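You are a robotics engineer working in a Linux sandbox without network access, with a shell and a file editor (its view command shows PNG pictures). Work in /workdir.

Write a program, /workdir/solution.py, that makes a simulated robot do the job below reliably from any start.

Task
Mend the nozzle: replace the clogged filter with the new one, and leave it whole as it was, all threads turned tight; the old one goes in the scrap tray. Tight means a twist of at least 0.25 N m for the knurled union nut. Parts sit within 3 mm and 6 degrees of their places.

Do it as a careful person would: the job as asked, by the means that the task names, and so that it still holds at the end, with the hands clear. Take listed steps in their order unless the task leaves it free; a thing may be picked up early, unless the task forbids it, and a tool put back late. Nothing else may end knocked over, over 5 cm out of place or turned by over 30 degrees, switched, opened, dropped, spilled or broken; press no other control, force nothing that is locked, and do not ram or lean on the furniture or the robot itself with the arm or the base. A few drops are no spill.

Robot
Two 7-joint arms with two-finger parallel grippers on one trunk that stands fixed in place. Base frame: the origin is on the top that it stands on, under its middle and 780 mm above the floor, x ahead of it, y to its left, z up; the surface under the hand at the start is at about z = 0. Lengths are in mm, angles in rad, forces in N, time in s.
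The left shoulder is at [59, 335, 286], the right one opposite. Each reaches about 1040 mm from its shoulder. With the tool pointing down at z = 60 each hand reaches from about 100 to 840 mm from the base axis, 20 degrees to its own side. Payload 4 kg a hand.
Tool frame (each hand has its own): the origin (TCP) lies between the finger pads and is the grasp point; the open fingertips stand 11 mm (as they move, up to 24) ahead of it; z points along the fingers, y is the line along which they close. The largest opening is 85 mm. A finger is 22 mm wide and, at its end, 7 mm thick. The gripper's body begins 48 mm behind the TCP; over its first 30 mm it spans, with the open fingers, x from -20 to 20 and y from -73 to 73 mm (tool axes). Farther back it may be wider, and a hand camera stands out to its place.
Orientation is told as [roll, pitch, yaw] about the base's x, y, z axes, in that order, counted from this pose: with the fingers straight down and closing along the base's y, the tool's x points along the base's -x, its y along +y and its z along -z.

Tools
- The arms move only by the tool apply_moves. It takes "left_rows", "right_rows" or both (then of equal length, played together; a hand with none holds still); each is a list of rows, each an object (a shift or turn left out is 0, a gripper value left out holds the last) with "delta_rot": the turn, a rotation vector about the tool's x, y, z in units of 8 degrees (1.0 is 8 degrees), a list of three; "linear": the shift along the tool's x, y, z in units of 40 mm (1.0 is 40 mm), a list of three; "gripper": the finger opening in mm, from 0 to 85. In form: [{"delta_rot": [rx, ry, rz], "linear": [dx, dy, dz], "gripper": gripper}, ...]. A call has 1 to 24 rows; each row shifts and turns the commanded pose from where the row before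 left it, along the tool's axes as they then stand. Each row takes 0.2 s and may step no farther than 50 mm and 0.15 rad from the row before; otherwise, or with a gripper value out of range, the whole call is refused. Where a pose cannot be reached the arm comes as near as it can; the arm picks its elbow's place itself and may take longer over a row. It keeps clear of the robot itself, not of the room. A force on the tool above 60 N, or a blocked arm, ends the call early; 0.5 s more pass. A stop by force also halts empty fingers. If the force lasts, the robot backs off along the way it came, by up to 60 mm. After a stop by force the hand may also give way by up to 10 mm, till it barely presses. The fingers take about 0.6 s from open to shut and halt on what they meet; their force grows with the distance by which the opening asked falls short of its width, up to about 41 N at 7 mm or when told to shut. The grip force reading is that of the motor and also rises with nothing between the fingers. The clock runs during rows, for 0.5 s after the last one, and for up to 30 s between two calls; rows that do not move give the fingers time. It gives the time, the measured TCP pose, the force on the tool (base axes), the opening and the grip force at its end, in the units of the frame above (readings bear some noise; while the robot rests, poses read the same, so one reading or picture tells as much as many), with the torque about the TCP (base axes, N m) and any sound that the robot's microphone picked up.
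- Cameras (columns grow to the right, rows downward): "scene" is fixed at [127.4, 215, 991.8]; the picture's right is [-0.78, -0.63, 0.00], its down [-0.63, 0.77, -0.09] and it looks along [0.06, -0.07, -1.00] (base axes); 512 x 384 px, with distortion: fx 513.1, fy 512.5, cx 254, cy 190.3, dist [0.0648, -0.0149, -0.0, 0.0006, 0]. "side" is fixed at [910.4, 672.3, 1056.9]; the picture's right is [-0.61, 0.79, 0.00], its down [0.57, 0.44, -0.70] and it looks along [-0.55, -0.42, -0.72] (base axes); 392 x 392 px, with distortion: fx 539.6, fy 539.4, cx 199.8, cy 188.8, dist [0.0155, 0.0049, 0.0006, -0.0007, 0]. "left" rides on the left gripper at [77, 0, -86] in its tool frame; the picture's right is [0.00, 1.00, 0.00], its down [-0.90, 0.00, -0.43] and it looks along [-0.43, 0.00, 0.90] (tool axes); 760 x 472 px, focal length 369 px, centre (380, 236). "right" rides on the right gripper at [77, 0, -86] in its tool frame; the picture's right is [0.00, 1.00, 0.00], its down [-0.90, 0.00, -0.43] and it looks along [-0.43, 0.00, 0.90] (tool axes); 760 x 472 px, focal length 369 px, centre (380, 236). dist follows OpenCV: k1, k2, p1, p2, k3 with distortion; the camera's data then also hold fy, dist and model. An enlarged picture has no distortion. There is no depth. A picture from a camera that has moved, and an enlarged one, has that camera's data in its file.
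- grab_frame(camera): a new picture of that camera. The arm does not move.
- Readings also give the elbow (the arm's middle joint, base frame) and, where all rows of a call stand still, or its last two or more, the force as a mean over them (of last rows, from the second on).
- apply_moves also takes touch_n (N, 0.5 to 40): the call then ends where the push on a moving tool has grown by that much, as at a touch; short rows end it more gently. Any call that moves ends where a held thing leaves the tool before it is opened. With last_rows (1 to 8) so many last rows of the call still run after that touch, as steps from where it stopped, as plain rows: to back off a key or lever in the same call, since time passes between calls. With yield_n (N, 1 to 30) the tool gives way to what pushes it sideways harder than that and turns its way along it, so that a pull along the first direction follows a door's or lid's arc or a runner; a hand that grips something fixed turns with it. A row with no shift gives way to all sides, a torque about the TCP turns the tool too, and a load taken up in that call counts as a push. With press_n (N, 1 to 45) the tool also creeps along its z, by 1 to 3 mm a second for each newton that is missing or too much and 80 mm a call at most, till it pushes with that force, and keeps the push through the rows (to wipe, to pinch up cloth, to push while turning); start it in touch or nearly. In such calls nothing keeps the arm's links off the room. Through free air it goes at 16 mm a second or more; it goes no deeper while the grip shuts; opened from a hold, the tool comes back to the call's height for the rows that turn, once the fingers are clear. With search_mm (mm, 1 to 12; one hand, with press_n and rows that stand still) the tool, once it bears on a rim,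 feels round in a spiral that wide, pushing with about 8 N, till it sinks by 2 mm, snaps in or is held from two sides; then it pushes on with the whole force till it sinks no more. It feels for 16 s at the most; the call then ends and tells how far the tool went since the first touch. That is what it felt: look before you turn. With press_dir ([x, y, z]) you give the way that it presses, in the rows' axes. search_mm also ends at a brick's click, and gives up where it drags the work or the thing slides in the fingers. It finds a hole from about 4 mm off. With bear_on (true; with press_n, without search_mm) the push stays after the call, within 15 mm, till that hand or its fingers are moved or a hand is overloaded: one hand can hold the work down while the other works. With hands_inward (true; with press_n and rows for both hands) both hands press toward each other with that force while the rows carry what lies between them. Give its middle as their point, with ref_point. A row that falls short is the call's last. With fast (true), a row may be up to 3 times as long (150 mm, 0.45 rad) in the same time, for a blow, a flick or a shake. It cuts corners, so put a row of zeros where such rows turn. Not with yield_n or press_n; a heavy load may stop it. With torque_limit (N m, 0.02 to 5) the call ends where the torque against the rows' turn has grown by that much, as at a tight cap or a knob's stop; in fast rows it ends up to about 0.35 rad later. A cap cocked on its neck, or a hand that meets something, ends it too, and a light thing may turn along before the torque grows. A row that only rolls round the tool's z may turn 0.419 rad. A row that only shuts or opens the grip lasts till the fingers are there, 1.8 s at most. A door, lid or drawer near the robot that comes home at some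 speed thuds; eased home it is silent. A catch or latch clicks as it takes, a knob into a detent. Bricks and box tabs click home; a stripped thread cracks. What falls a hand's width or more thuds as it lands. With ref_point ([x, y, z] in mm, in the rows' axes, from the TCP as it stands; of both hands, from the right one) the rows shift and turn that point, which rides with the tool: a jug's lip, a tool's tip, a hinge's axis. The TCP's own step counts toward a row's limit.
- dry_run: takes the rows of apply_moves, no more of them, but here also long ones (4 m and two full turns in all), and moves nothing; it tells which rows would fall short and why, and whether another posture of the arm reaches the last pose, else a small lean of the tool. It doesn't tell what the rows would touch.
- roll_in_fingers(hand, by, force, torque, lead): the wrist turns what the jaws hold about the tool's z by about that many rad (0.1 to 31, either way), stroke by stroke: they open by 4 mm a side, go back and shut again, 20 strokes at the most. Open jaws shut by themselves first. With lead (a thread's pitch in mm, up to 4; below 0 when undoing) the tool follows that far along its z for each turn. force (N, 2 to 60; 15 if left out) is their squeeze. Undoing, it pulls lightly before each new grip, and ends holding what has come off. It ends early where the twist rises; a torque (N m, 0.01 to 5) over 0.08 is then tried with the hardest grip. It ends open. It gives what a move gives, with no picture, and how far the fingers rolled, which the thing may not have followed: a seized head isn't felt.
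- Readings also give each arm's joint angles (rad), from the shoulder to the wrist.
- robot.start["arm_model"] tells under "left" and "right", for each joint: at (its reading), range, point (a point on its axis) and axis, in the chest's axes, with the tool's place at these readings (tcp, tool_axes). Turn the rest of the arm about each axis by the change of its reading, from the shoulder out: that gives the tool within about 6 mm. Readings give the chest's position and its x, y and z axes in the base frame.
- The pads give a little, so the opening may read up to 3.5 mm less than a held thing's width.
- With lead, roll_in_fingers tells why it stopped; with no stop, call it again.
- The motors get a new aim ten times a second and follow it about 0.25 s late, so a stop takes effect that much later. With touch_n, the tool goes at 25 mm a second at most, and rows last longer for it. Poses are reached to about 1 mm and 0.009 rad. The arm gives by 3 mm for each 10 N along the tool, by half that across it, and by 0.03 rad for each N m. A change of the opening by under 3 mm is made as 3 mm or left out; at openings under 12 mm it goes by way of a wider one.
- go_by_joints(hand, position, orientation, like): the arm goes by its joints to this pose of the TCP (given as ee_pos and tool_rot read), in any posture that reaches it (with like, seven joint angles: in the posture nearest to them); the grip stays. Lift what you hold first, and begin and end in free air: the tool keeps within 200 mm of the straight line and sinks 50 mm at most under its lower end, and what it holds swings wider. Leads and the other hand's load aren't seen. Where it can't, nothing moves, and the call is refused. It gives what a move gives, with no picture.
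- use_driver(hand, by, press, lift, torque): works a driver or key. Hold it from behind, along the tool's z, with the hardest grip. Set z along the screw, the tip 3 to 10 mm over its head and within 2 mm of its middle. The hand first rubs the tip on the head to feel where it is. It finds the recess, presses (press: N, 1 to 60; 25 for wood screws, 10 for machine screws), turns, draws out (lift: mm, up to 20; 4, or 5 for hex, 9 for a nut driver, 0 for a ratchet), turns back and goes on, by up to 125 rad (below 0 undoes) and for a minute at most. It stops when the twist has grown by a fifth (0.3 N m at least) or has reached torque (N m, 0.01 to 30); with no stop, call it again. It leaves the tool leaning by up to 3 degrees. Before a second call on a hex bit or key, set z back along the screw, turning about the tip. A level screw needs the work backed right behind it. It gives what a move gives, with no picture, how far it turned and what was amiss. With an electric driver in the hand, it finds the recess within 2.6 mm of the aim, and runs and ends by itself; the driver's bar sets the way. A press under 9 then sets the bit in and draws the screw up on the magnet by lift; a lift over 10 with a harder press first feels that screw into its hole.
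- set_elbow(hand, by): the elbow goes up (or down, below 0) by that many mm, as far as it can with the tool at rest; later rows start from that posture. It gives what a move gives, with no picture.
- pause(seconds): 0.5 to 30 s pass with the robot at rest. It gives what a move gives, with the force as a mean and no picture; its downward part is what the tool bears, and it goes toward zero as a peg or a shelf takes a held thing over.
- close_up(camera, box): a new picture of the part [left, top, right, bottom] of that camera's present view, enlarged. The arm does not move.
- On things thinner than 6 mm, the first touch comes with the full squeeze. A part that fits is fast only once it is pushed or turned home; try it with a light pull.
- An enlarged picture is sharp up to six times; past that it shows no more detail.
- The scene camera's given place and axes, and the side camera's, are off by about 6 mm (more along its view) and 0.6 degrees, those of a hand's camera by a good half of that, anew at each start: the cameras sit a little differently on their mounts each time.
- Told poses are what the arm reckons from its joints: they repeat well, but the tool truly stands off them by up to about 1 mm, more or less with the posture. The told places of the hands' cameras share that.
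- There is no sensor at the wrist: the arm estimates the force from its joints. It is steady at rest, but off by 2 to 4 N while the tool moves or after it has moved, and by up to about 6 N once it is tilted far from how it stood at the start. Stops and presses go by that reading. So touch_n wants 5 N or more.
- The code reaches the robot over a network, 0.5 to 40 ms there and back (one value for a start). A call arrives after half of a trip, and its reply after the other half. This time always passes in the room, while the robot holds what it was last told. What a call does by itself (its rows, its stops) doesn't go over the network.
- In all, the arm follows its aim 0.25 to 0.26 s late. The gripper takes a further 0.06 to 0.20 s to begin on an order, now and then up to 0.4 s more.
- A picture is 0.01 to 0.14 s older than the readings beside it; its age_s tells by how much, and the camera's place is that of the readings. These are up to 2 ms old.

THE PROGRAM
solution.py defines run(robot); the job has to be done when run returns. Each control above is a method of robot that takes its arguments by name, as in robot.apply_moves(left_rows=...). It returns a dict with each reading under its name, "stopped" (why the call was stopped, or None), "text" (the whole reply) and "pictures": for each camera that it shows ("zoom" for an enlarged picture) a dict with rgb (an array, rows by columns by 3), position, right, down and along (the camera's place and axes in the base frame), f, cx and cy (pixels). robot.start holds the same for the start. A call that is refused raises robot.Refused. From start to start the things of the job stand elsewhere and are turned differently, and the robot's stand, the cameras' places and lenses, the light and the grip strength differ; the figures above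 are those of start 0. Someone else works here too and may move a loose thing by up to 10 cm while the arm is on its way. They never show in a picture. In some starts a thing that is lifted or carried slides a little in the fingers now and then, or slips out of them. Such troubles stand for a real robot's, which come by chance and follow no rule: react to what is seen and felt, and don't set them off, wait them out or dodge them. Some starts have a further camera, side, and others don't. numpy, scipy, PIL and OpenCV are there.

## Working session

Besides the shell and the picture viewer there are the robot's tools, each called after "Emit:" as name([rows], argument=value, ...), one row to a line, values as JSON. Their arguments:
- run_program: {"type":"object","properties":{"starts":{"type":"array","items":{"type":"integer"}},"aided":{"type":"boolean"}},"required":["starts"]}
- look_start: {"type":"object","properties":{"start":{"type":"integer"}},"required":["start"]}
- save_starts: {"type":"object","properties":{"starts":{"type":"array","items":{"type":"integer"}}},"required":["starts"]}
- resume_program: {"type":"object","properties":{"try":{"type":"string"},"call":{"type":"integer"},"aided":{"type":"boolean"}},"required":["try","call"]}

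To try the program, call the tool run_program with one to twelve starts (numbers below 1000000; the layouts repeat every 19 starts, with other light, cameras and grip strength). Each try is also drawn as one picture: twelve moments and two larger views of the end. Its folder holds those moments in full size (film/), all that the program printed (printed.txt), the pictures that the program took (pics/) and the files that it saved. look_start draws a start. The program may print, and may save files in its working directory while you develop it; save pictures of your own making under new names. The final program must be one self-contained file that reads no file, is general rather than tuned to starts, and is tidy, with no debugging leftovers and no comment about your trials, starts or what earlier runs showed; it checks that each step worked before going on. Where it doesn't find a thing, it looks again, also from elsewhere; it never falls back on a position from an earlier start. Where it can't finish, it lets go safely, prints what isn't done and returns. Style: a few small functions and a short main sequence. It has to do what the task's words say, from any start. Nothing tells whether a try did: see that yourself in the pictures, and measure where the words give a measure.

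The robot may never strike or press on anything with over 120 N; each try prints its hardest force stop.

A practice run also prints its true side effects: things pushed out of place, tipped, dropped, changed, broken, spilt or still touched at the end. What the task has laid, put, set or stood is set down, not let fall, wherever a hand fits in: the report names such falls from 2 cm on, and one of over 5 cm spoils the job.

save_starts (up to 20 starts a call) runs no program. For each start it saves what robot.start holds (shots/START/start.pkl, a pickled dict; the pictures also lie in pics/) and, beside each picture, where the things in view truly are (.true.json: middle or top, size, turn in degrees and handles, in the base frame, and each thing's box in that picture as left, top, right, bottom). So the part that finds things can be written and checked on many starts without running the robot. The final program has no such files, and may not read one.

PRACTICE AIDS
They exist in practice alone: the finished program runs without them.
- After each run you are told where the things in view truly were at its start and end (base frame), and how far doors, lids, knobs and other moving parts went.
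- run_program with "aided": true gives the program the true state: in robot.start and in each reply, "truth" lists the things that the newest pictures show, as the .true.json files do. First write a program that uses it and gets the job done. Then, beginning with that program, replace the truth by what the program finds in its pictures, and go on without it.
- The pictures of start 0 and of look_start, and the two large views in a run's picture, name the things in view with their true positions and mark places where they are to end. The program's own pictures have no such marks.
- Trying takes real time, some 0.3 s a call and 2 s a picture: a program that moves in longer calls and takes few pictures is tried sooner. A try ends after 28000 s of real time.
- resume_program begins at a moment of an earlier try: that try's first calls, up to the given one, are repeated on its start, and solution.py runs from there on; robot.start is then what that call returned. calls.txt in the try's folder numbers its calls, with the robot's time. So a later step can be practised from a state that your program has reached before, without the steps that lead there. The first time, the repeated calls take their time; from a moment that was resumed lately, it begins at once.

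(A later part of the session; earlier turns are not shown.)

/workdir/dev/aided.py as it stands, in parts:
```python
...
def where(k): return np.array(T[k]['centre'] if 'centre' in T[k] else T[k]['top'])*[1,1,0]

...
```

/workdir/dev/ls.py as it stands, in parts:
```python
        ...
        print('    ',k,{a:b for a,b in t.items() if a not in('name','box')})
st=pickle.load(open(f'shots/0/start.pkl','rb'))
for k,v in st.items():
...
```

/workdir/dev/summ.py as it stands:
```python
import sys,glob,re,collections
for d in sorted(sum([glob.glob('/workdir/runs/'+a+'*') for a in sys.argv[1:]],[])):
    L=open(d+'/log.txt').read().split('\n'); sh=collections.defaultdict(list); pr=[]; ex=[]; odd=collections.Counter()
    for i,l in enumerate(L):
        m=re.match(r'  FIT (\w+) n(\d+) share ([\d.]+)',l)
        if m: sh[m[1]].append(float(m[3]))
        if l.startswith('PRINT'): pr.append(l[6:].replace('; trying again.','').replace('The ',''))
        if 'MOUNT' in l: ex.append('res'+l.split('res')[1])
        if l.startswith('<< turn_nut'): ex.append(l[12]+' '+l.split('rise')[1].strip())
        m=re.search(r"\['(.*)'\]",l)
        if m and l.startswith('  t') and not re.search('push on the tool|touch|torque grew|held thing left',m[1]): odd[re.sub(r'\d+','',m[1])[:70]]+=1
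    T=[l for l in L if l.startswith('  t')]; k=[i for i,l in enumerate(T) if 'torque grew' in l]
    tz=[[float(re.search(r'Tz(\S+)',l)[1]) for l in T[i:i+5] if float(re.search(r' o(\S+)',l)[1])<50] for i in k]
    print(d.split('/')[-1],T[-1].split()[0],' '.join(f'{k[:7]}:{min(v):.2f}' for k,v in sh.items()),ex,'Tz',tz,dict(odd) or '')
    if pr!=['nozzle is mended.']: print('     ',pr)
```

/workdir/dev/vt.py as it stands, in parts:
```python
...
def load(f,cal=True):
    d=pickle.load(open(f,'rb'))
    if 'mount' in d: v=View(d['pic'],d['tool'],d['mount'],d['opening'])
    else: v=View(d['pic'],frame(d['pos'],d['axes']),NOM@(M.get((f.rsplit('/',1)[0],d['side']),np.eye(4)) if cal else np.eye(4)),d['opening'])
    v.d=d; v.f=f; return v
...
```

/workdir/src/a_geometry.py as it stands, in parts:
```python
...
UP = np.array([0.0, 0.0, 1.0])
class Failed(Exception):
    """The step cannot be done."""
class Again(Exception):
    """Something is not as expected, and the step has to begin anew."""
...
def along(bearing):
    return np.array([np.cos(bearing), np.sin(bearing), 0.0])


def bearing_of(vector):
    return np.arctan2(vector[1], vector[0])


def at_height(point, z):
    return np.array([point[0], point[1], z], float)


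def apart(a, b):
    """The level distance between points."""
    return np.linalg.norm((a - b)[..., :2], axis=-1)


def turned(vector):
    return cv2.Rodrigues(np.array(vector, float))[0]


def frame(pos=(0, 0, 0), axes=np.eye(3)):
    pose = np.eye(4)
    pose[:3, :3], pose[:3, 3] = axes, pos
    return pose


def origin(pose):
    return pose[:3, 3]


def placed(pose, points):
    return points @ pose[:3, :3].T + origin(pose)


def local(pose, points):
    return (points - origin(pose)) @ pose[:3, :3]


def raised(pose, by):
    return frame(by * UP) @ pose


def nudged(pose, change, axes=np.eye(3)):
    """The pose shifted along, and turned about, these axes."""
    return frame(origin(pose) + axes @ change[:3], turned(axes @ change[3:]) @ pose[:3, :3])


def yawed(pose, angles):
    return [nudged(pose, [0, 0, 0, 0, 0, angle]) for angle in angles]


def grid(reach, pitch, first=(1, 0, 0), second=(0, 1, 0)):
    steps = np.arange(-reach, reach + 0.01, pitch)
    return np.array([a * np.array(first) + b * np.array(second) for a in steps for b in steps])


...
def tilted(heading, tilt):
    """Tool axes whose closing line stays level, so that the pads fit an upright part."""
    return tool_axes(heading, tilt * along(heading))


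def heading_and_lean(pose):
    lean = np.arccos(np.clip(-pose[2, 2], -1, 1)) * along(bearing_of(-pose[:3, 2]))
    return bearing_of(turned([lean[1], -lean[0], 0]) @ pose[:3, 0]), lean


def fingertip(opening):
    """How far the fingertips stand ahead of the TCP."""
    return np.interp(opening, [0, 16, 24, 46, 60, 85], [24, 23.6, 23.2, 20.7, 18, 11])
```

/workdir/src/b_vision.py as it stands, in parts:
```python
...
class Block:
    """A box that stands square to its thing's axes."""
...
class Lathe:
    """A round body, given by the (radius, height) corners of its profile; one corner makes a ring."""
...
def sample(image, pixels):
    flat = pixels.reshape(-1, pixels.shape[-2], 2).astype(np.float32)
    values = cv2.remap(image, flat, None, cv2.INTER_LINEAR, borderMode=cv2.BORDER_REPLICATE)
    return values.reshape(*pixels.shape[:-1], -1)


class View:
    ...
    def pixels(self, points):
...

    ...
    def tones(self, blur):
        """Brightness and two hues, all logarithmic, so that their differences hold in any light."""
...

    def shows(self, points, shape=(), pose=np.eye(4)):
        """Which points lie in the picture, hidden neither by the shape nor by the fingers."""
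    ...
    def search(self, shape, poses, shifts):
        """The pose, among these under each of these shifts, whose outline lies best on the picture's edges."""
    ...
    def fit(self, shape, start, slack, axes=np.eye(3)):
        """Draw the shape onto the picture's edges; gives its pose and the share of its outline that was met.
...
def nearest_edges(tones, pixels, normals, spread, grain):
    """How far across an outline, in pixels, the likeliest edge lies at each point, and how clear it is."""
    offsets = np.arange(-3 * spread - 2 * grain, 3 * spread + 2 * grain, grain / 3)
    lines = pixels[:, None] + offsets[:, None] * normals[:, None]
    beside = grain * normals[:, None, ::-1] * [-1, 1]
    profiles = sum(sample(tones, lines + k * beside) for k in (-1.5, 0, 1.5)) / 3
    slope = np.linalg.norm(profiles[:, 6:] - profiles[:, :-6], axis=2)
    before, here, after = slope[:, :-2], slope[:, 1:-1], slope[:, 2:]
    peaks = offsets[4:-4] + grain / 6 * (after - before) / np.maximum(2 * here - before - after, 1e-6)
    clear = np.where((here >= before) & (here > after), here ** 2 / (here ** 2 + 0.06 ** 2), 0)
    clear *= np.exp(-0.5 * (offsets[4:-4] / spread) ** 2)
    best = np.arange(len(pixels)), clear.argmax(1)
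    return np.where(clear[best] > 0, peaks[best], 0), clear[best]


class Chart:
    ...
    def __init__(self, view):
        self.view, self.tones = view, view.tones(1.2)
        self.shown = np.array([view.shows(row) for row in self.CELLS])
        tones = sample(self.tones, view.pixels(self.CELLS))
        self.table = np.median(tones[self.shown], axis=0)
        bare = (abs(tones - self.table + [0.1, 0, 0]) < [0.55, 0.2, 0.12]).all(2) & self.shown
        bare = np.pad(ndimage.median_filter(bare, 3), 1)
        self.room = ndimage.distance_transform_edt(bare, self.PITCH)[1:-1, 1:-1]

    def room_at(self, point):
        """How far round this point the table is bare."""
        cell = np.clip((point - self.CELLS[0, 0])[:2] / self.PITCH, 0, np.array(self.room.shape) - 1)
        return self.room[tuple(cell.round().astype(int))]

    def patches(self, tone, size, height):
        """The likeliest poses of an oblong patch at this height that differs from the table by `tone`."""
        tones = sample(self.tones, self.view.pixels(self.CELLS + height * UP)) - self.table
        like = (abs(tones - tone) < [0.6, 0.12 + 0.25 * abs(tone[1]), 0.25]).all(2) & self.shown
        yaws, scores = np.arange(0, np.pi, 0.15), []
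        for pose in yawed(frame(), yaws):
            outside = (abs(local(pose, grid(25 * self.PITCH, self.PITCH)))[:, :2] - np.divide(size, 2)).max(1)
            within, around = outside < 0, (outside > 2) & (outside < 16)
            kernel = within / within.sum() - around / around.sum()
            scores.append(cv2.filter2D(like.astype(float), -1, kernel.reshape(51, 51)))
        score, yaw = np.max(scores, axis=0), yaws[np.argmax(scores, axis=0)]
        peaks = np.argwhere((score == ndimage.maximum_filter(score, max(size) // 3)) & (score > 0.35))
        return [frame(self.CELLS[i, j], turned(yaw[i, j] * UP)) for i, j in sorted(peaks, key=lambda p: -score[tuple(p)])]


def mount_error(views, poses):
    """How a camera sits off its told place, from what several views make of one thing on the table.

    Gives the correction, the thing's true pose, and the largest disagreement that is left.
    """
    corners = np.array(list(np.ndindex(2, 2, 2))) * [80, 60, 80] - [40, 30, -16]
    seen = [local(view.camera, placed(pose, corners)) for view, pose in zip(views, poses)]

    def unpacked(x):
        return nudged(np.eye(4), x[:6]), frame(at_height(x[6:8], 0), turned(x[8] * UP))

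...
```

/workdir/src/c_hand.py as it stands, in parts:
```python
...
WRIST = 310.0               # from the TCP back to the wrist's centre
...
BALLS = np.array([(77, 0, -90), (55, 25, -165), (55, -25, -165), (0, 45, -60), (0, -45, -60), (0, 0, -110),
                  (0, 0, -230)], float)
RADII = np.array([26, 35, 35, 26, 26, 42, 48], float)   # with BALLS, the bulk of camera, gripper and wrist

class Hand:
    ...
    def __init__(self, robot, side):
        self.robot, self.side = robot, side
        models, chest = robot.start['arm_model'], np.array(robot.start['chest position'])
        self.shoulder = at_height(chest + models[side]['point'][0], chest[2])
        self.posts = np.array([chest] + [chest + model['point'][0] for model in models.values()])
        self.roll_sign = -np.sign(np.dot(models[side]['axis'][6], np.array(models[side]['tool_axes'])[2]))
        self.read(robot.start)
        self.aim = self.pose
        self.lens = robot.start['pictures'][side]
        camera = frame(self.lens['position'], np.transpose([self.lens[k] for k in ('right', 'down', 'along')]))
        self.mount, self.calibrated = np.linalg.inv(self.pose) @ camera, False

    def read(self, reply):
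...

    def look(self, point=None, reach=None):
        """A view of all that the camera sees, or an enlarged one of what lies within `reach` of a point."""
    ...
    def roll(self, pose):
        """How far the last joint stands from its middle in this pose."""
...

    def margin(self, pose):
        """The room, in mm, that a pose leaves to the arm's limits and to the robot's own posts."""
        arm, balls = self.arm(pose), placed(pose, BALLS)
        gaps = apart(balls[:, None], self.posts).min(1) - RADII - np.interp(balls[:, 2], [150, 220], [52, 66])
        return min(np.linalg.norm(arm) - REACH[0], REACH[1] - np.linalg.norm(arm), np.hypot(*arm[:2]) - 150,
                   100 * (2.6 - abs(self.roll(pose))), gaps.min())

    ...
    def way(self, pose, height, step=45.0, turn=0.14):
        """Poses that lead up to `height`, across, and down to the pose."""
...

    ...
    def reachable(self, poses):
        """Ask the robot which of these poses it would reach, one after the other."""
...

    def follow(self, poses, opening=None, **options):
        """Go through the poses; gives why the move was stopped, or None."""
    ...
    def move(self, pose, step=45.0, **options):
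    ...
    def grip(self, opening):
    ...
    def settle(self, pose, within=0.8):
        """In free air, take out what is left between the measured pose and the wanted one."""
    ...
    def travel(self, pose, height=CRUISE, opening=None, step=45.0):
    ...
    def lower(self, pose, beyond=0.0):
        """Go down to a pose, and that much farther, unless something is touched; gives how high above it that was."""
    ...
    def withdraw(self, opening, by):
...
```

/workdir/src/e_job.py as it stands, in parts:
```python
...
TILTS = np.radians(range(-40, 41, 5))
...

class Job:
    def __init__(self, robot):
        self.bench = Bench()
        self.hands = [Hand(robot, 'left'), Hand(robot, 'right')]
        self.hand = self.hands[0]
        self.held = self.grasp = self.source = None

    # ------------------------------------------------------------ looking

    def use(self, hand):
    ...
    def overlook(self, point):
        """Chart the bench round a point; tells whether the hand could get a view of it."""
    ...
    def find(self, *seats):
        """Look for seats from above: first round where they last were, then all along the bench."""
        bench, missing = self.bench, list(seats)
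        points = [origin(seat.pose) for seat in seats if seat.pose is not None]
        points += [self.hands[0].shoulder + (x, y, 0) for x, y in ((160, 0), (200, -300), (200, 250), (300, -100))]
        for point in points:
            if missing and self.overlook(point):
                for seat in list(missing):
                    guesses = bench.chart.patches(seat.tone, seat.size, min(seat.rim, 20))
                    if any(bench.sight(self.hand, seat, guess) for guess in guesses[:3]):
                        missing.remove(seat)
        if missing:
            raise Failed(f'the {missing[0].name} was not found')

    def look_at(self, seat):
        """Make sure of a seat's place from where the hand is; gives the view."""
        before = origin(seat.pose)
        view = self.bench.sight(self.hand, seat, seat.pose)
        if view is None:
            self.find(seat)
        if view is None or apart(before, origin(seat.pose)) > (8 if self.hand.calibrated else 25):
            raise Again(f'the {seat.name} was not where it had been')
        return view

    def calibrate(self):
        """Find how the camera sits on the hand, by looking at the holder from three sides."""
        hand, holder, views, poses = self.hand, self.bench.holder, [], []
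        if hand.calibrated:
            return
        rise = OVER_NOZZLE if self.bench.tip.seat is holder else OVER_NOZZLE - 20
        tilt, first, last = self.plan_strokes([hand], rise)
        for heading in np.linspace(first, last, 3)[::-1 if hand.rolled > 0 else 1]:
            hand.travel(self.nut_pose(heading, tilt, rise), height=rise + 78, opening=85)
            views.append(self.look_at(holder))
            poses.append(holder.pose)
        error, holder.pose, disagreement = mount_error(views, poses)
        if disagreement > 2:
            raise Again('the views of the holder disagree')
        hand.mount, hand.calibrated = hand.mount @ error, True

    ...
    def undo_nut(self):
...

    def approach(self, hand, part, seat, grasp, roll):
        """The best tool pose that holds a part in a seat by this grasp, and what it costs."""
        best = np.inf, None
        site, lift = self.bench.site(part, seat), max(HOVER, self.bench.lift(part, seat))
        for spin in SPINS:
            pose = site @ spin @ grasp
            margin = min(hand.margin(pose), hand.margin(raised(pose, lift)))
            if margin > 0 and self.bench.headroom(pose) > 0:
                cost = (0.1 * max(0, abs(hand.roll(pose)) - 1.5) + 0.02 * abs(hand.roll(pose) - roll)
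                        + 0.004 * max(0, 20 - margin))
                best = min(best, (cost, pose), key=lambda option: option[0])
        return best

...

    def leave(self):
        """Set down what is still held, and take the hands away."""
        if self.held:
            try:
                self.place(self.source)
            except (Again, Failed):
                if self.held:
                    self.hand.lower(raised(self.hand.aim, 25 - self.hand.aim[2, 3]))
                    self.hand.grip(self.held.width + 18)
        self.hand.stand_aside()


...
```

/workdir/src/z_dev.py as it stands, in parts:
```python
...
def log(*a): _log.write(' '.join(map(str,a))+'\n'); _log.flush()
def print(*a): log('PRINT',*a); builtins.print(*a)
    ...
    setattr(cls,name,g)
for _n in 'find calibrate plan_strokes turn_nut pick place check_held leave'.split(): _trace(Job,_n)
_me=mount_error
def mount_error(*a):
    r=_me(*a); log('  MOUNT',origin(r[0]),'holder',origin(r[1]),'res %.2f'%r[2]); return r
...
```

View /tmp/a.png

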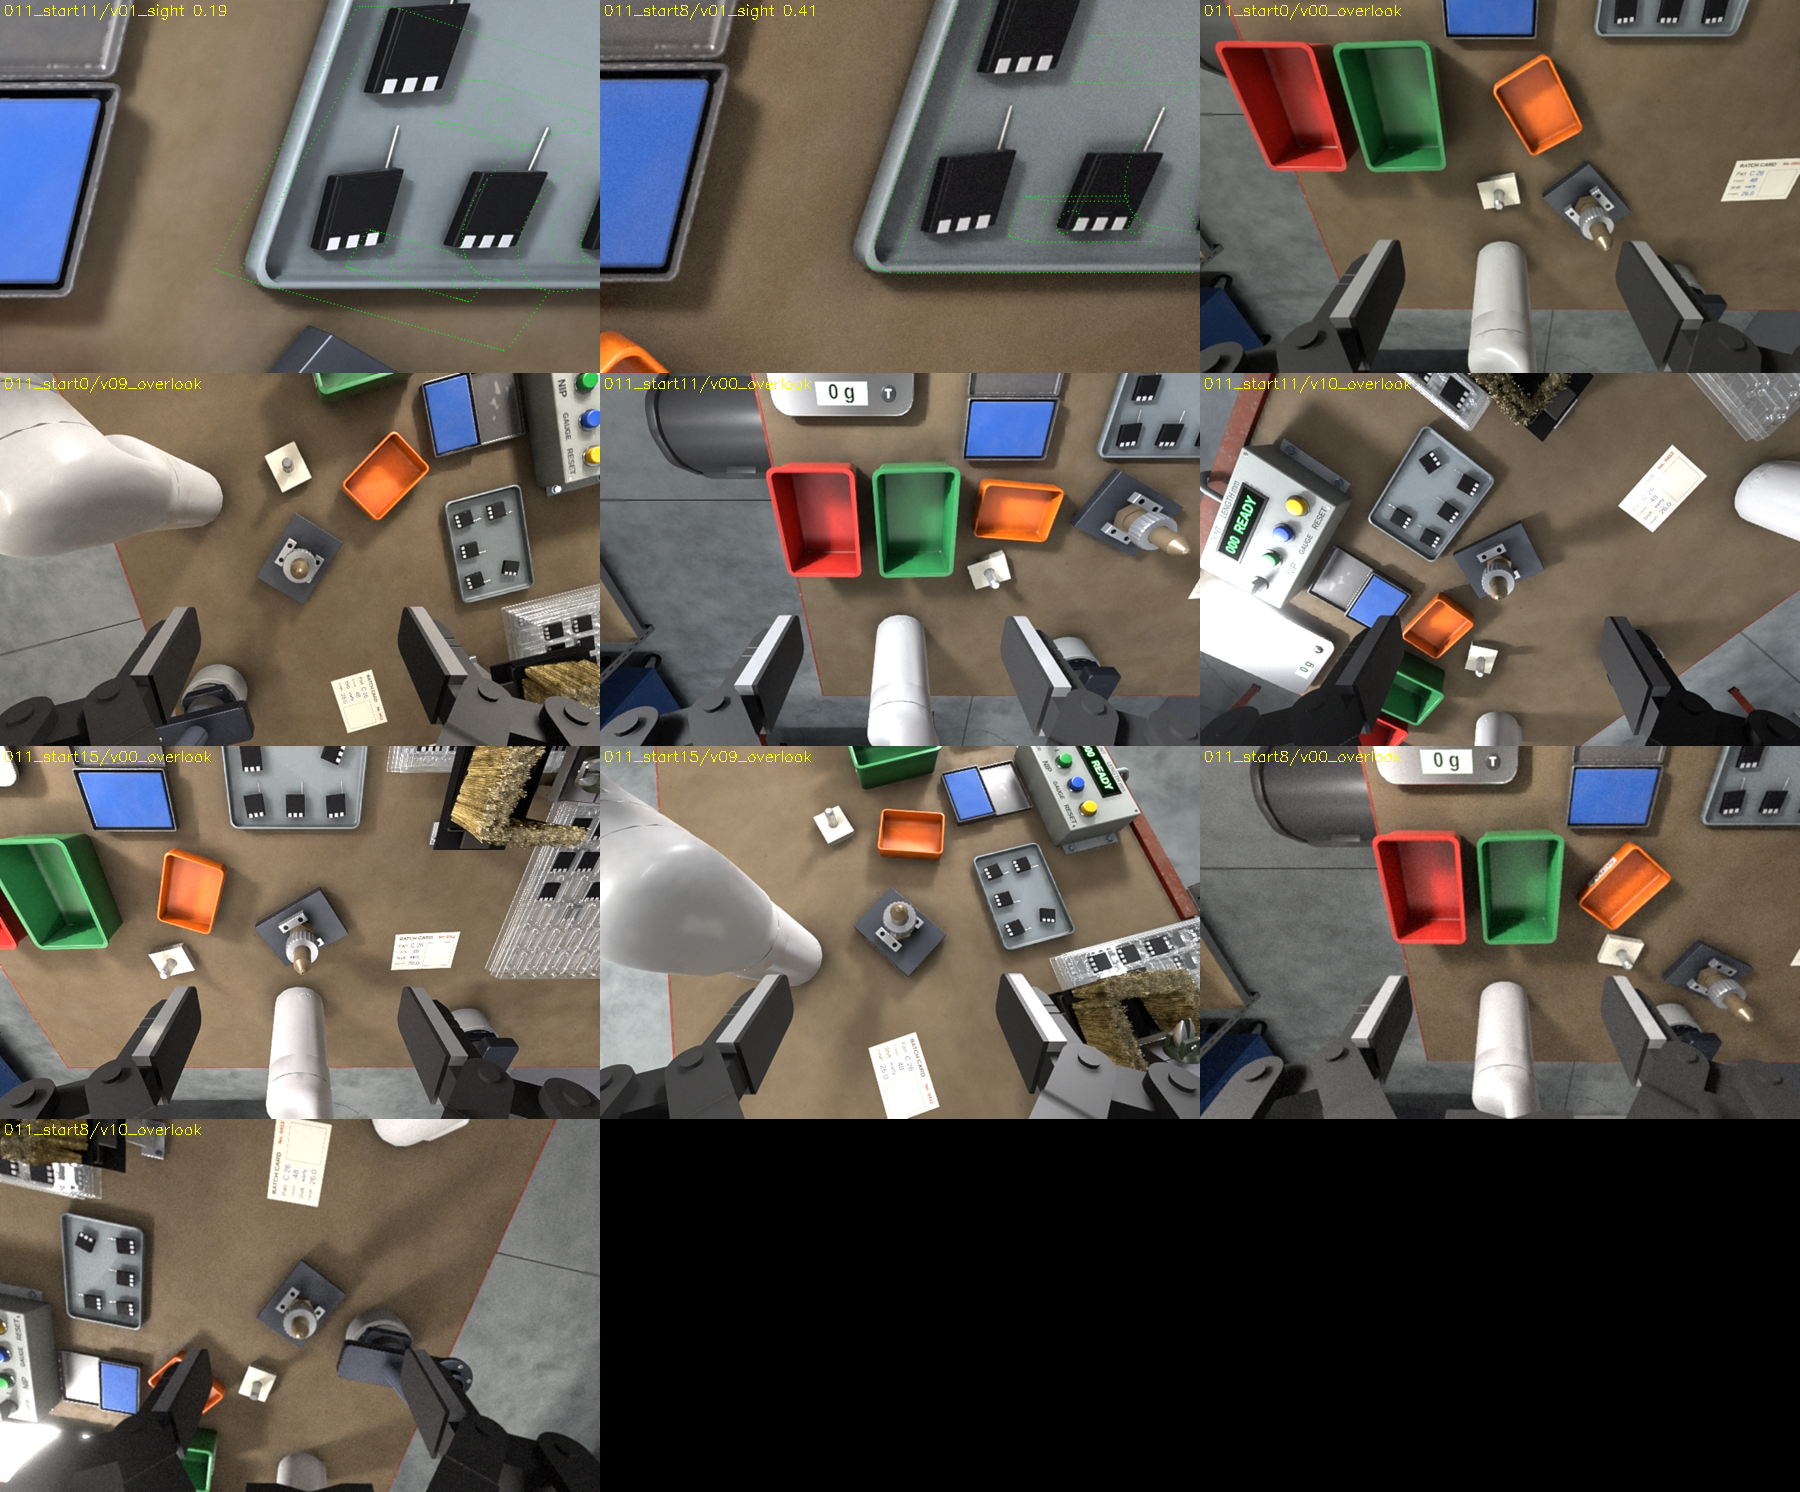

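```bash
cd /workdir && python3 - <<'E'
import pickle
d=pickle.load(open('shots/0/start.pkl','rb')); print(d['arm_model']['left']['range'])
def sub(f,*pairs):
    s=open(f).read()
    for a,b in pairs:
        assert s.count(a)==1,(f,a,s.count(a)); s=s.replace(a,b)
    open(f,'w').write(s)
def between(f,a,b,new):
    s=open(f).read(); i=s.index(a); j=s.index(b,i) if b else len(s); open(f,'w').write(s[:i]+new+s[j:])
sub('src/b_vision.py',
("""        tones = sample(self.tones, view.pixels(self.CELLS))
        self.table = np.median(tones[self.shown], axis=0)
        bare = (abs(tones - self.table + [0.1, 0, 0]) < [0.55, 0.2, 0.12]).all(2) & self.shown
""","""        self.table = np.median(sample(self.tones, view.pixels(self.CELLS))[self.shown], axis=0)
        bare = (abs(self.layer(0) + [0.1, 0, 0]) < [0.55, 0.2, 0.12]).all(2) & self.shown
"""),
("    def room_at(self, point):",'''    def layer(self, height):
        """How the tones at this height differ from the table's."""
        return sample(self.tones, self.view.pixels(self.CELLS + height * UP)) - self.table

    def room_at(self, point):'''))
between('src/b_vision.py','    def patches(','def mount_error','''    def patches(self, tone, size, height):
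        """Poses of an oblong patch of this tone, the likeliest first."""
        like = (abs(self.layer(height) - tone) < [0.6, 0.12 + 0.25 * abs(tone[1]), 0.25]).all(2)
        like = np.where(self.shown, like, 0.6)
        yaws, scores = np.arange(0, np.pi, 0.15), []
        for pose in yawed(frame(), yaws):
            outside = (abs(local(pose, grid(25 * self.PITCH, self.PITCH)))[:, :2] - np.divide(size, 2)).max(1)
            within, around = outside < 0, (outside > 2) & (outside < 16)
            scores.append(cv2.filter2D(like, -1, (within / within.sum() - around / around.sum()).reshape(51, 51)))
        yaw = yaws[np.argmax(scores, axis=0)]
        return [frame(self.CELLS[at], turned(yaw[at] * UP)) for at in peaks(np.max(scores, axis=0), size[0] // 3, 0.35)]

    def changes(self, earlier):
        """Places that look different than on an earlier chart."""
        changed = (np.linalg.norm(self.layer(12) - earlier.layer(12), axis=2) > 0.25) & self.shown & earlier.shown
        return [self.CELLS[at] + 12 * UP for at in peaks(ndimage.gaussian_filter(1.0 * changed, 2), 11, 0.4)]


def peaks(score, width, least):
    """The indices of a map's peaks, the highest first."""
    found = np.argwhere((score == ndimage.maximum_filter(score, width)) & (score > least))
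    return sorted(map(tuple, found), key=lambda at: -score[at])


''')
s=open('src/b_vision.py').read().replace("    peaks = offsets[4:-4]","    summits = offsets[4:-4]").replace("peaks[best]","summits[best]"); open('src/b_vision.py','w').write(s)
sub('src/a_geometry.py',("def fingertip(",'''def slope_of(direction):
    """The angle between a direction and the vertical."""
    return np.arccos(np.clip(direction[2], -1, 1))


def fingertip('''),("np.arccos(np.clip(-pose[2, 2], -1, 1))","slope_of(-pose[:3, 2])"))
sub('src/c_hand.py',("100 * (2.6 -","100 * (2.95 -"),("""                  (0, 0, -230)], float)
RADII = np.array([26, 35, 35, 26, 26, 42, 48], float) ""","""                  (0, 0, -210), (0, 0, -WRIST)], float)
RADII = np.array([26, 35, 35, 26, 26, 42, 48, 55], float) """))
E
cat > src/d_bench.py <<'E'


# ---------------------------------------------------------------- the things

HOLDER = ([Block(120, 90, 0, 16), Lathe((15.6, 48), (15.6, 64)), Lathe((9.4, 64))]
          + [Block(44, 13.6, 16, 28.3, at=(0, y)) for y in (-25.1, 25.1)]
          + [Lathe((3.8, 29.2), at=(x, y)) for x in (-13, 13) for y in (-25, 25)])
STAND = [Block(60, 50, 0, 14), Lathe((8.8, 14))]
TRAY = [Block(109, 79, 27, 28)]
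NUT_SEATED = 54.0               # the height of the nut's foot when it is tight
THREAD, LEAD = 8.0, 1 / np.pi   # the thread's length, and its rise for each radian
CLUTTER = 65.0                  # the height allowed for other things in the strip where the work is done
STRIP, MACHINES = 400.0, 200.0  # where that strip ends, and the height allowed for what stands beyond it
SEEN, FOUND = 0.45, 0.55        # the share of an outline to be met where a thing is expected, and elsewhere
ON_TABLE = (9, 9, 0.3, 0.002, 0.002, 0.1)
NEAR_TABLE = (9, 9, 5, 0.01, 0.01, 0.1)
ANYHOW = (20, 20, 20, 0.15, 0.15, 0.15)


def filter_shape(base):
    return [Lathe((8, 1), (8, 42), (5, 46), base=base)]


def tip_shape(base):
    return [Lathe((12, 22), (12, 42), (4.5, 55), (1.2, 57), base=base)]


def nut_shape(base):
    return [Lathe((23, 0), (22, 22), base=base), Lathe((12.75, 22), base=base)]


def toppled(bearing, slope):
    """The axes of a round part whose top has come down by `slope` towards `bearing`."""
    return turned(bearing * UP) @ turned([0, slope, 0])


class Seat:
    """Something that a part can stand in; without a shape, the spot where a part was set down or has fallen."""

    def __init__(self, name, shape=(), tone=None, size=(50, 50), floor=0, rim=0, pose=None, level=True):
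        self.name, self.shape, self.tone, self.size = name, list(shape), tone, size
        self.floor, self.rim, self.pose, self.level = floor, rim, pose, level

    def slope(self):
        return slope_of(self.pose[:3, 2])


class Part:
    """A round part, which the fingers hold no lower than `waist` above its foot; a nut may hang below that."""

    def __init__(self, name, shape, width, length, waist, seat, hang=0):
        self.name, self.shape, self.seat = name, shape, seat
        self.width, self.length, self.waist, self.hang = width, length, waist, hang

    def whole(self, standing=False):
        return self.shape(0) + (nut_shape(0 if standing else -self.hang) if self.hang else [])


class Bench:
    """What is known of the things of the job, and how pictures bring it up to date."""

    def __init__(self):
        self.holder = Seat('nozzle holder', HOLDER, tone=(-0.14, -0.57, 0.09), size=(120, 90), floor=48, rim=64)
        self.stand = Seat('filter stand', STAND, tone=(0.8, -0.29, 0.0), size=(60, 50), floor=4, rim=14)
        self.tray = Seat('scrap tray', TRAY, tone=(0.1, 1.35, 0.17), size=(110, 80), floor=4, rim=28)
        self.tip = Part('nozzle tip', tip_shape, width=24, length=57, waist=23.5, seat=self.holder, hang=10)
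        self.old = Part('clogged filter', filter_shape, width=16, length=46, waist=21, seat=self.holder)
        self.new = Part('new filter', filter_shape, width=16, length=46, waist=21, seat=self.stand)
        self.nut_rise, self.chart = 0.0, None

    def parts_in(self, seat):
        return [part for part in (self.tip, self.old, self.new) if part.seat is seat]

    def base(self, part, seat):
        """The height of a part's foot in a seat."""
        return seat.rim if part is self.tip else seat.floor

    def top(self, seat, without=None):
        return max([seat.rim] + [self.base(p, seat) + p.length for p in self.parts_in(seat) if p is not without])

    def lift(self, part, seat):
        """How far a part has to rise to be well clear of its seat."""
        return self.top(seat, without=part) - self.base(part, seat) + part.hang + 18

    def sites(self, part, seat, lying=False):
        """The poses that a round part may be taken to have in a seat; only the tray takes a lying one."""
        if seat.slope() > 0.15:
            pose = frame(origin(seat.pose), toppled(bearing_of(seat.pose[:3, 2]), seat.slope()))
            return [pose @ spin for spin in yawed(frame(), (0, np.pi))]
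        foot = at_height(origin(seat.pose), self.base(part, seat)) if seat.level else origin(seat.pose)
        lay = frame((-28, 0, part.width / 2), toppled(0, np.pi / 2)) if lying and seat is self.tray else frame()
        return [pose @ lay for pose in yawed(frame(foot), np.radians(range(0, 360, 15)))]

    def shape(self, seat):
        """A seat's shape with all that stands in it."""
        if not seat.shape:
            return self.parts_in(seat)[0].whole(standing=seat.slope() < 0.5)
        solids = [solid for part in self.parts_in(seat) for solid in part.shape(self.base(part, seat))]
        return seat.shape + solids + (nut_shape(NUT_SEATED + self.nut_rise) if self.tip.seat is seat else [])

    def headroom(self, pose):
        """The room, in mm, between the bulk of a hand and the table, the nozzle and what else stands about."""
        balls = placed(pose, BALLS)
        low = np.any([apart(balls, origin(seat.pose)) < seat.size[1] + 25 for seat in (self.holder, self.stand)], 0)
        clutter = np.maximum(balls[:, 2] - np.where(low, 30, CLUTTER), [self.chart.room_at(b) for b in balls])
        nozzle = np.maximum(balls[:, 2] - self.top(self.holder), apart(balls, origin(self.holder.pose)) - 18)
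        machines = max(balls[-1, 2] - MACHINES, STRIP - balls[-1, 0]) - RADII[-1]
        return min((np.min([balls[:, 2] - 5, clutter, nozzle], axis=0) - RADII).min(), machines)

    def free_spots(self):
        """Bare places on the table that are out of the way of the work, the nearest to the nozzle first."""
        cells, room = self.chart.CELLS[::3, ::3], self.chart.room[::3, ::3]
        gaps = np.array([apart(cells, origin(seat.pose)) for seat in (self.holder, self.stand, self.tray)])
        good = (room > 42) & (gaps.min(0) > 115) & (cells[..., 0] < STRIP - 80)
        return cells[good][np.argsort((gaps[0] - 2 * np.minimum(room, 65))[good])]

    def sight(self, hand, seat, guess, least=SEEN):
        """Look closely for a seat near a pose, and note where it is; gives the view, or None if it isn't there."""
        if seat.level:
            guess = frame(at_height(origin(guess), 0), toppled(bearing_of(guess[:3, 0]), 0))
        slack = ANYHOW if not seat.level else ON_TABLE if hand.calibrated else NEAR_TABLE
        view, shape = hand.look(placed(guess, self.top(seat) / 2 * UP), 28 + 0.3 * seat.size[0]), self.shape(seat)
        poses = yawed(guess, np.linspace(-0.24, 0.24, 7))
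        pose, share = view.fit(shape, view.search(shape, poses, grid(20, 2)), slack)
        if share < least:
            return None
        seat.pose = pose
        return view

    def fit_fallen(self, view, part, point):
        """The pose of a part that stands or lies near a point, and the share of its outline that was met."""
        fits = []
        for slope in (0, np.pi / 2) + ((2.0,) if part.hang else ()):
            shape, bearings = part.whole(standing=not slope), np.arange(0, 2 * np.pi, 0.175) if slope else [0]
            poses = [frame(point, toppled(b, slope)) @ frame(-part.length / 2 * UP) for b in bearings]
            for half in np.array_split(poses, 2 if slope else 1):
                fits.append(view.fit(shape, view.search(shape, half, grid(22, 2)), ANYHOW))
        return max(fits, key=lambda fit: fit[1])

    def fit_held(self, view, part, expected):
        """The pose of a part between the fingers, and the share of its outline that was met."""
        shape, axes, pads = part.whole(), view.tool[:3, :3], frame(placed(view.tool, 13 * UP))
        swung = [nudged(pads, [0, 0, 0, 0, angle, 0], axes) @ np.linalg.inv(pads) @ expected
                 for angle in np.linspace(-0.36, 0.36, 13)]
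        slid = view.search(shape, swung, grid(14, 1, axes[:, 0], axes[:, 2]))
        still = view.fit(shape, expected, (0.7, 0.7, 1.5, 0.01, 0.02, 0.01), axes)
        moved = view.fit(shape, slid, (4, 0.7, 4, 0.01, 0.1, 0.01), axes)
        return moved if moved[1] > still[1] + 0.05 else still

    def shows_seated(self, view, part):
        """Whether a view of its seat shows the part in it."""
        seat = part.seat
        if seat is self.tray:
            floor = placed(seat.pose, grid(28, 2, first=(1.5, 0, 0)) + 12 * UP)
            hues = sample(view.tones(1.5), view.pixels(floor[view.shows(floor)]))[:, 1]
            return (hues < np.median(hues) - 0.6).mean() > 0.03
        return not seat.shape or view.fit(part.shape(self.base(part, seat)), seat.pose, (0.3, 0.3, 0.1, 0, 0, 0))[1] > 0.4

    def measure_nut(self, view):
        """Note how far the nut stands above its seat."""
        shape = nut_shape(NUT_SEATED)
        pose = view.search(shape, [self.holder.pose], np.arange(-1, THREAD + 3)[:, None] * UP)
        pose, share = view.fit(shape, pose, (0.05, 0.05, 3, 0, 0, 0))
        if share < 0.33:
            raise Again('the nut was not seen')
        self.nut_rise = pose[2, 3] - self.holder.pose[2, 3]
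E
python3 - <<'E'
def sub(f,*pairs):
    s=open(f).read()
    for a,b in pairs:
        assert s.count(a)==1,(f,a,s.count(a)); s=s.replace(a,b)
    open(f,'w').write(s)
def between(f,a,b,new):
    s=open(f).read(); i=s.index(a); j=s.index(b,i) if b else len(s); open(f,'w').write(s[:i]+new+s[j:])
open('/workdir/dev/ed.py','w').write('''def sub(f,*pairs):
    f='/workdir/src/'+f; s=open(f).read()
    for a,b in pairs:
        assert s.count(a)==1,(f,a,s.count(a)); s=s.replace(a,b)
    open(f,'w').write(s)
def between(f,a,b,new):
    f='/workdir/src/'+f; s=open(f).read(); i=s.index(a); j=s.index(b,i) if b else len(s); open(f,'w').write(s[:i]+new+s[j:])
''')
f='/workdir/src/e_job.py'
between(f,'SPINS =','class Job','''TILTS = np.radians(range(-40, 41, 5))           # between the hand and a standing part
LYING_TILTS = np.radians(range(-90, -54, 5))    # between the hand and a fallen one
HOVER = 45.0                # a part is looked at from this far above its grasp
OVER_NOZZLE = 74.0          # and the whole nozzle from this far above the nut's grasp
TIGHT = 0.35                # the twist that counts as tight: 0.25 N m and the reading's noise


def pinch(part, tilt):
    """The tool's pose in a part's frame: the pads' lowest corner is at its waist, and clear of what it lies on."""
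    axes, cos, sin = tilted(0, tilt), np.cos(tilt), abs(np.sin(tilt))
    off_table = max(0, 10 * sin + 11 * cos + 1.5 - part.width / 2) if tilt < TILTS[0] else 0
    pads = np.array([-off_table, 0, part.waist + 10 * cos + 11 * sin])
    return frame(pads - (fingertip(part.width) - 10) * axes[:, 2], axes)


''')
sub(f,("self.held = self.grasp = self.source = None","self.held = self.grasp = self.source = self.undisturbed = None"),
("bench.sight(self.hand, seat, guess)","bench.sight(self.hand, seat, guess, FOUND)"))
between(f,'    def look_at(','    def calibrate','''    def find_fallen(self, part):
        """Look for a part wherever the bench has changed since the nozzle was whole."""
        bench, (hand, chart), last = self.bench, self.undisturbed, origin(part.seat.pose)
        twin = {bench.old: bench.new, bench.new: bench.old}.get(part)
        for hand, point in [(hand, origin(bench.holder.pose))] + [(hand, last) for hand in self.hands]:
            self.use(hand)
            places = bench.chart.changes(chart) if self.overlook(point) else []
            places = [p for p in places if not twin or apart(p, origin(twin.seat.pose)) > twin.seat.size[0] / 2]
            fits = [bench.fit_fallen(hand.look(p, 50), part, p) for p in sorted(places, key=lambda p: apart(p, last))[:6]]
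            pose, share = max(fits, key=lambda fit: fit[1], default=(None, 0))
            if share > FOUND:
                part.seat = Seat('place where it fell', pose=pose, level=False)
                return
        raise Failed(f'the {part.name} was not found')

    def look_at(self, seat):
        """Make sure of a seat's place from where the hand is; gives the view."""
        before, thing = origin(seat.pose), seat if seat.shape else self.bench.parts_in(seat)[0]
        view = self.bench.sight(self.hand, seat, seat.pose)
        if view is None:
            (self.find if seat.shape else self.find_fallen)(thing)
        if view is None or apart(before, origin(seat.pose)) > (14 if self.hand.calibrated else 25):
            raise Again(f'the {thing.name} was not where it had been')
        return view

    def check_seated(self, part):
        seat = part.seat
        if not self.bench.shows_seated(self.look_at(seat), part):
            self.find_fallen(part)
            raise Again(f'the {part.name} was not in the {seat.name}')

''')
between(f,'    def approach(','    def leave','''    def holds(self, part, seat, grasp):
        """All the tool poses that hold a part in a seat by this grasp."""
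        return [site @ grasp for site in self.bench.sites(part, seat, lying=slope_of(-grasp[:3, 2]) > 0.85)]

    def nearest_hold(self, part, seat, grasp, pose):
        return min(self.holds(part, seat, grasp), key=lambda hold: abs(hold - pose)[:3, :3].sum())

    def best_hold(self, hand, part, seat, grasp, roll, least=4):
        """The hold that the hand takes most easily from this roll, as (cost, pose); the pose is None without one."""
        options, lift = [(np.inf, None)], max(HOVER, self.bench.lift(part, seat))
        for pose in self.holds(part, seat, grasp):
            margin = min(hand.margin(pose), hand.margin(raised(pose, lift)))
            if margin > least and self.bench.headroom(pose) > least - 4:
                rolled = hand.roll(pose)
                cost = 0.1 * max(0, abs(rolled) - 1.5) + 0.02 * abs(rolled - roll) + 0.005 * max(0, 25 - margin)
                options.append((cost + (abs(rolled) > 2.55), pose))
        return min(options, key=lambda option: option[0])

    def plan_transfer(self, part, seat):
        """Take the hand that brings a part to a seat with the least lean; gives its grasp and its first hold."""
        options = []
        for hand in self.hands:
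            for grasp in [pinch(part, tilt) for tilt in (LYING_TILTS if part.seat.slope() > 1 else TILTS)]:
                cost, take = self.best_hold(hand, part, part.seat, grasp, hand.rolled)
                more, put = self.best_hold(hand, part, seat, grasp, hand.roll(take)) if cost < np.inf else (0, None)
                if put is not None:
                    lean = max(slope_of(-take[:3, 2]), slope_of(-put[:3, 2]))
                    options.append((cost + more + lean + 0.1 * (hand is not self.hand), hand, grasp, take, put))
        for _, hand, grasp, take, put in sorted(options, key=lambda option: option[0]):
            self.use(hand)
            if all(hand.reachable([raised(pose, HOVER), pose]).all() for pose in (take, put)):
                return grasp, take
        raise Failed(f'no hand can bring the {part.name} to the {seat.name}')

    def pick(self, part, seat):
        """Take a part out of its seat, by a grasp that will do for the next seat too."""
        grasp, take = self.plan_transfer(part, seat)
        hand = self.hand
        self.calibrate()
        hand.travel(raised(self.nearest_hold(part, part.seat, grasp, take), HOVER), opening=70)
        self.check_seated(part)
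        take = self.nearest_hold(part, part.seat, grasp, take)
        hand.move(raised(take, 38), opening=part.width + 20)
        hand.settle(raised(take, 38))
        if hand.lower(take) < 4:
            hand.grip(0)
        if abs(hand.opening - part.width) > 4:
            hand.withdraw(part.width + 20, HOVER)
            raise Again(f'the fingers did not get hold of the {part.name}')
        hand.move(raised(take, 14), touch_n=12)
        if hand.pose[2, 3] < take[2, 3] + 11 and hand.opening > part.width - 4:
            hand.move(take, step=3)
            hand.withdraw(part.width + 20, HOVER)
            if part is self.bench.tip and part.seat is self.bench.holder:
                self.undo_nut()
            raise Again(f'the {part.name} did not come free')
        self.held, self.grasp, self.source, part.seat = part, grasp, part.seat, None

    def carry(self, pose):
        """Lift the held part gently over all that stands about, and bring the hand to a pose."""
        hand, part = self.hand, self.held
        height = max(CLUTTER, self.bench.top(self.bench.holder)) + 15 + part.hang + np.linalg.norm(origin(self.grasp))
        if not hand.move(raised(hand.aim, max(0, height - hand.aim[2, 3])), step=7):
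            hand.follow(hand.way(pose, height, step=30))
        self.check_held()

    def check_held(self):
        """If the part has left the fingers, it is looked for first where it came from."""
        hand, part = self.hand, self.held
        hand.grip(0)
        if hand.opening < 5:
            self.held, part.seat = None, self.source
            hand.withdraw(70, 10)
            raise Again(f'the {part.name} slipped out of the fingers')

    def measure_grasp(self):
        """See how the part lies in the fingers now."""
        expected = self.hand.pose @ np.linalg.inv(self.grasp)
        view = self.hand.look(placed(expected, self.held.length / 2 * UP), 48)
        pose, share = self.bench.fit_held(view, self.held, expected)
        if share > SEEN:
            self.grasp = np.linalg.inv(pose) @ view.tool

    def place(self, seat):
        """Carry the held part to a seat and set it down there."""
        hand, part = self.hand, self.held
        lift, put = self.bench.lift(part, seat), self.best_hold(hand, part, seat, self.grasp, hand.rolled, -4)[1]
        if put is None:
            if seat is not self.source:
                self.place(self.source)
            raise Again(f'the {seat.name} needs another grasp')
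        self.carry(raised(put, lift))
        if seat.shape:
            self.look_at(seat)
        self.measure_grasp()
        put = self.nearest_hold(part, seat, self.grasp, put)
        hand.travel(raised(put, lift - 8), height=min(hand.aim[2, 3], put[2, 3] + lift))
        hand.settle(raised(put, lift - 8), within=0.6)
        self.check_held()
        if hand.lower(put, beyond=4) > 4.5 and hand.opening > 5:
            raise Again(f'the {part.name} did not go down into the {seat.name}')
        hand.withdraw(part.width + 16, HOVER)
        hand.grip(70)
        self.held, part.seat = None, seat
        if part is self.bench.tip:
            self.bench.nut_rise = THREAD

    def transfer(self, part, seat):
        if part.seat is not seat:
            if self.held is None:
                self.pick(part, seat)
            self.place(seat)
        self.check_seated(part)

    def set_aside(self, part):
        """Stand a part on a bare spot of the table."""
        if self.held is None:
            self.overlook(origin(self.bench.holder.pose))
            self.undisturbed = self.undisturbed or (self.hand, self.bench.chart)
        grasp = pinch(part, 0) if self.held is None else self.grasp
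        for hand in sorted(self.hands, key=lambda hand: hand is not self.hand):
            for point in self.bench.free_spots():
                spot = Seat('table', pose=frame(point))
                if self.best_hold(hand, part, spot, grasp, 0)[0] < 0.03:
                    return self.transfer(part, spot)
        raise Failed(f'there is no room for the {part.name} on the table')

''')
sub('/workdir/src/z_dev.py',("'find calibrate","'find find_fallen calibrate"))
sub('/workdir/dev/summ.py',("push on the tool|","force on the tool changed|"))
E
cat > dev/drop.py <<'E'

# development only: let parts fall on purpose, to practise finding them again
import random
_carry=Job.carry; _dropped=set()
def _dcarry(s,pose):
    key=s.held.name
    rnd=random.Random(int(s.bench.holder.pose[0,3]*10)+len(_dropped))
    if key in DROP and key not in _dropped and (key!='nozzle tip' or s.bench.new.seat is s.bench.holder):
        _dropped.add(key); h=s.hand
        if key=='nozzle tip':
            _carry(s,pose); off=rnd.uniform(15,50)
        else:
            h.move(raised(h.aim,rnd.uniform(15,45)),step=10); off=rnd.uniform(4,14)
        h.move(frame(off*along(rnd.uniform(0,6.28)))@h.aim)
        log('DROP',key,off); h.grip(60); h.move(raised(h.aim,40)); h.read(h.robot.pause(seconds=2)); s.check_held()
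    _carry(s,pose)
Job.carry=_dcarry
E
(cat src/*.py dev/drop.py; echo "DROP={'clogged filter','new filter','nozzle tip'}") > solution.py; python3 -c "exec(open('/workdir/dev/vt.py').read())"
```

```text
[[-3.05433, 3.05433], [-2.19911, 2.19911], [-3.05433, 3.05433], [0.03491, 2.53073], [-3.05433, 3.05433], [-2.04204, 2.04204], [-3.05433, 3.05433]]
```

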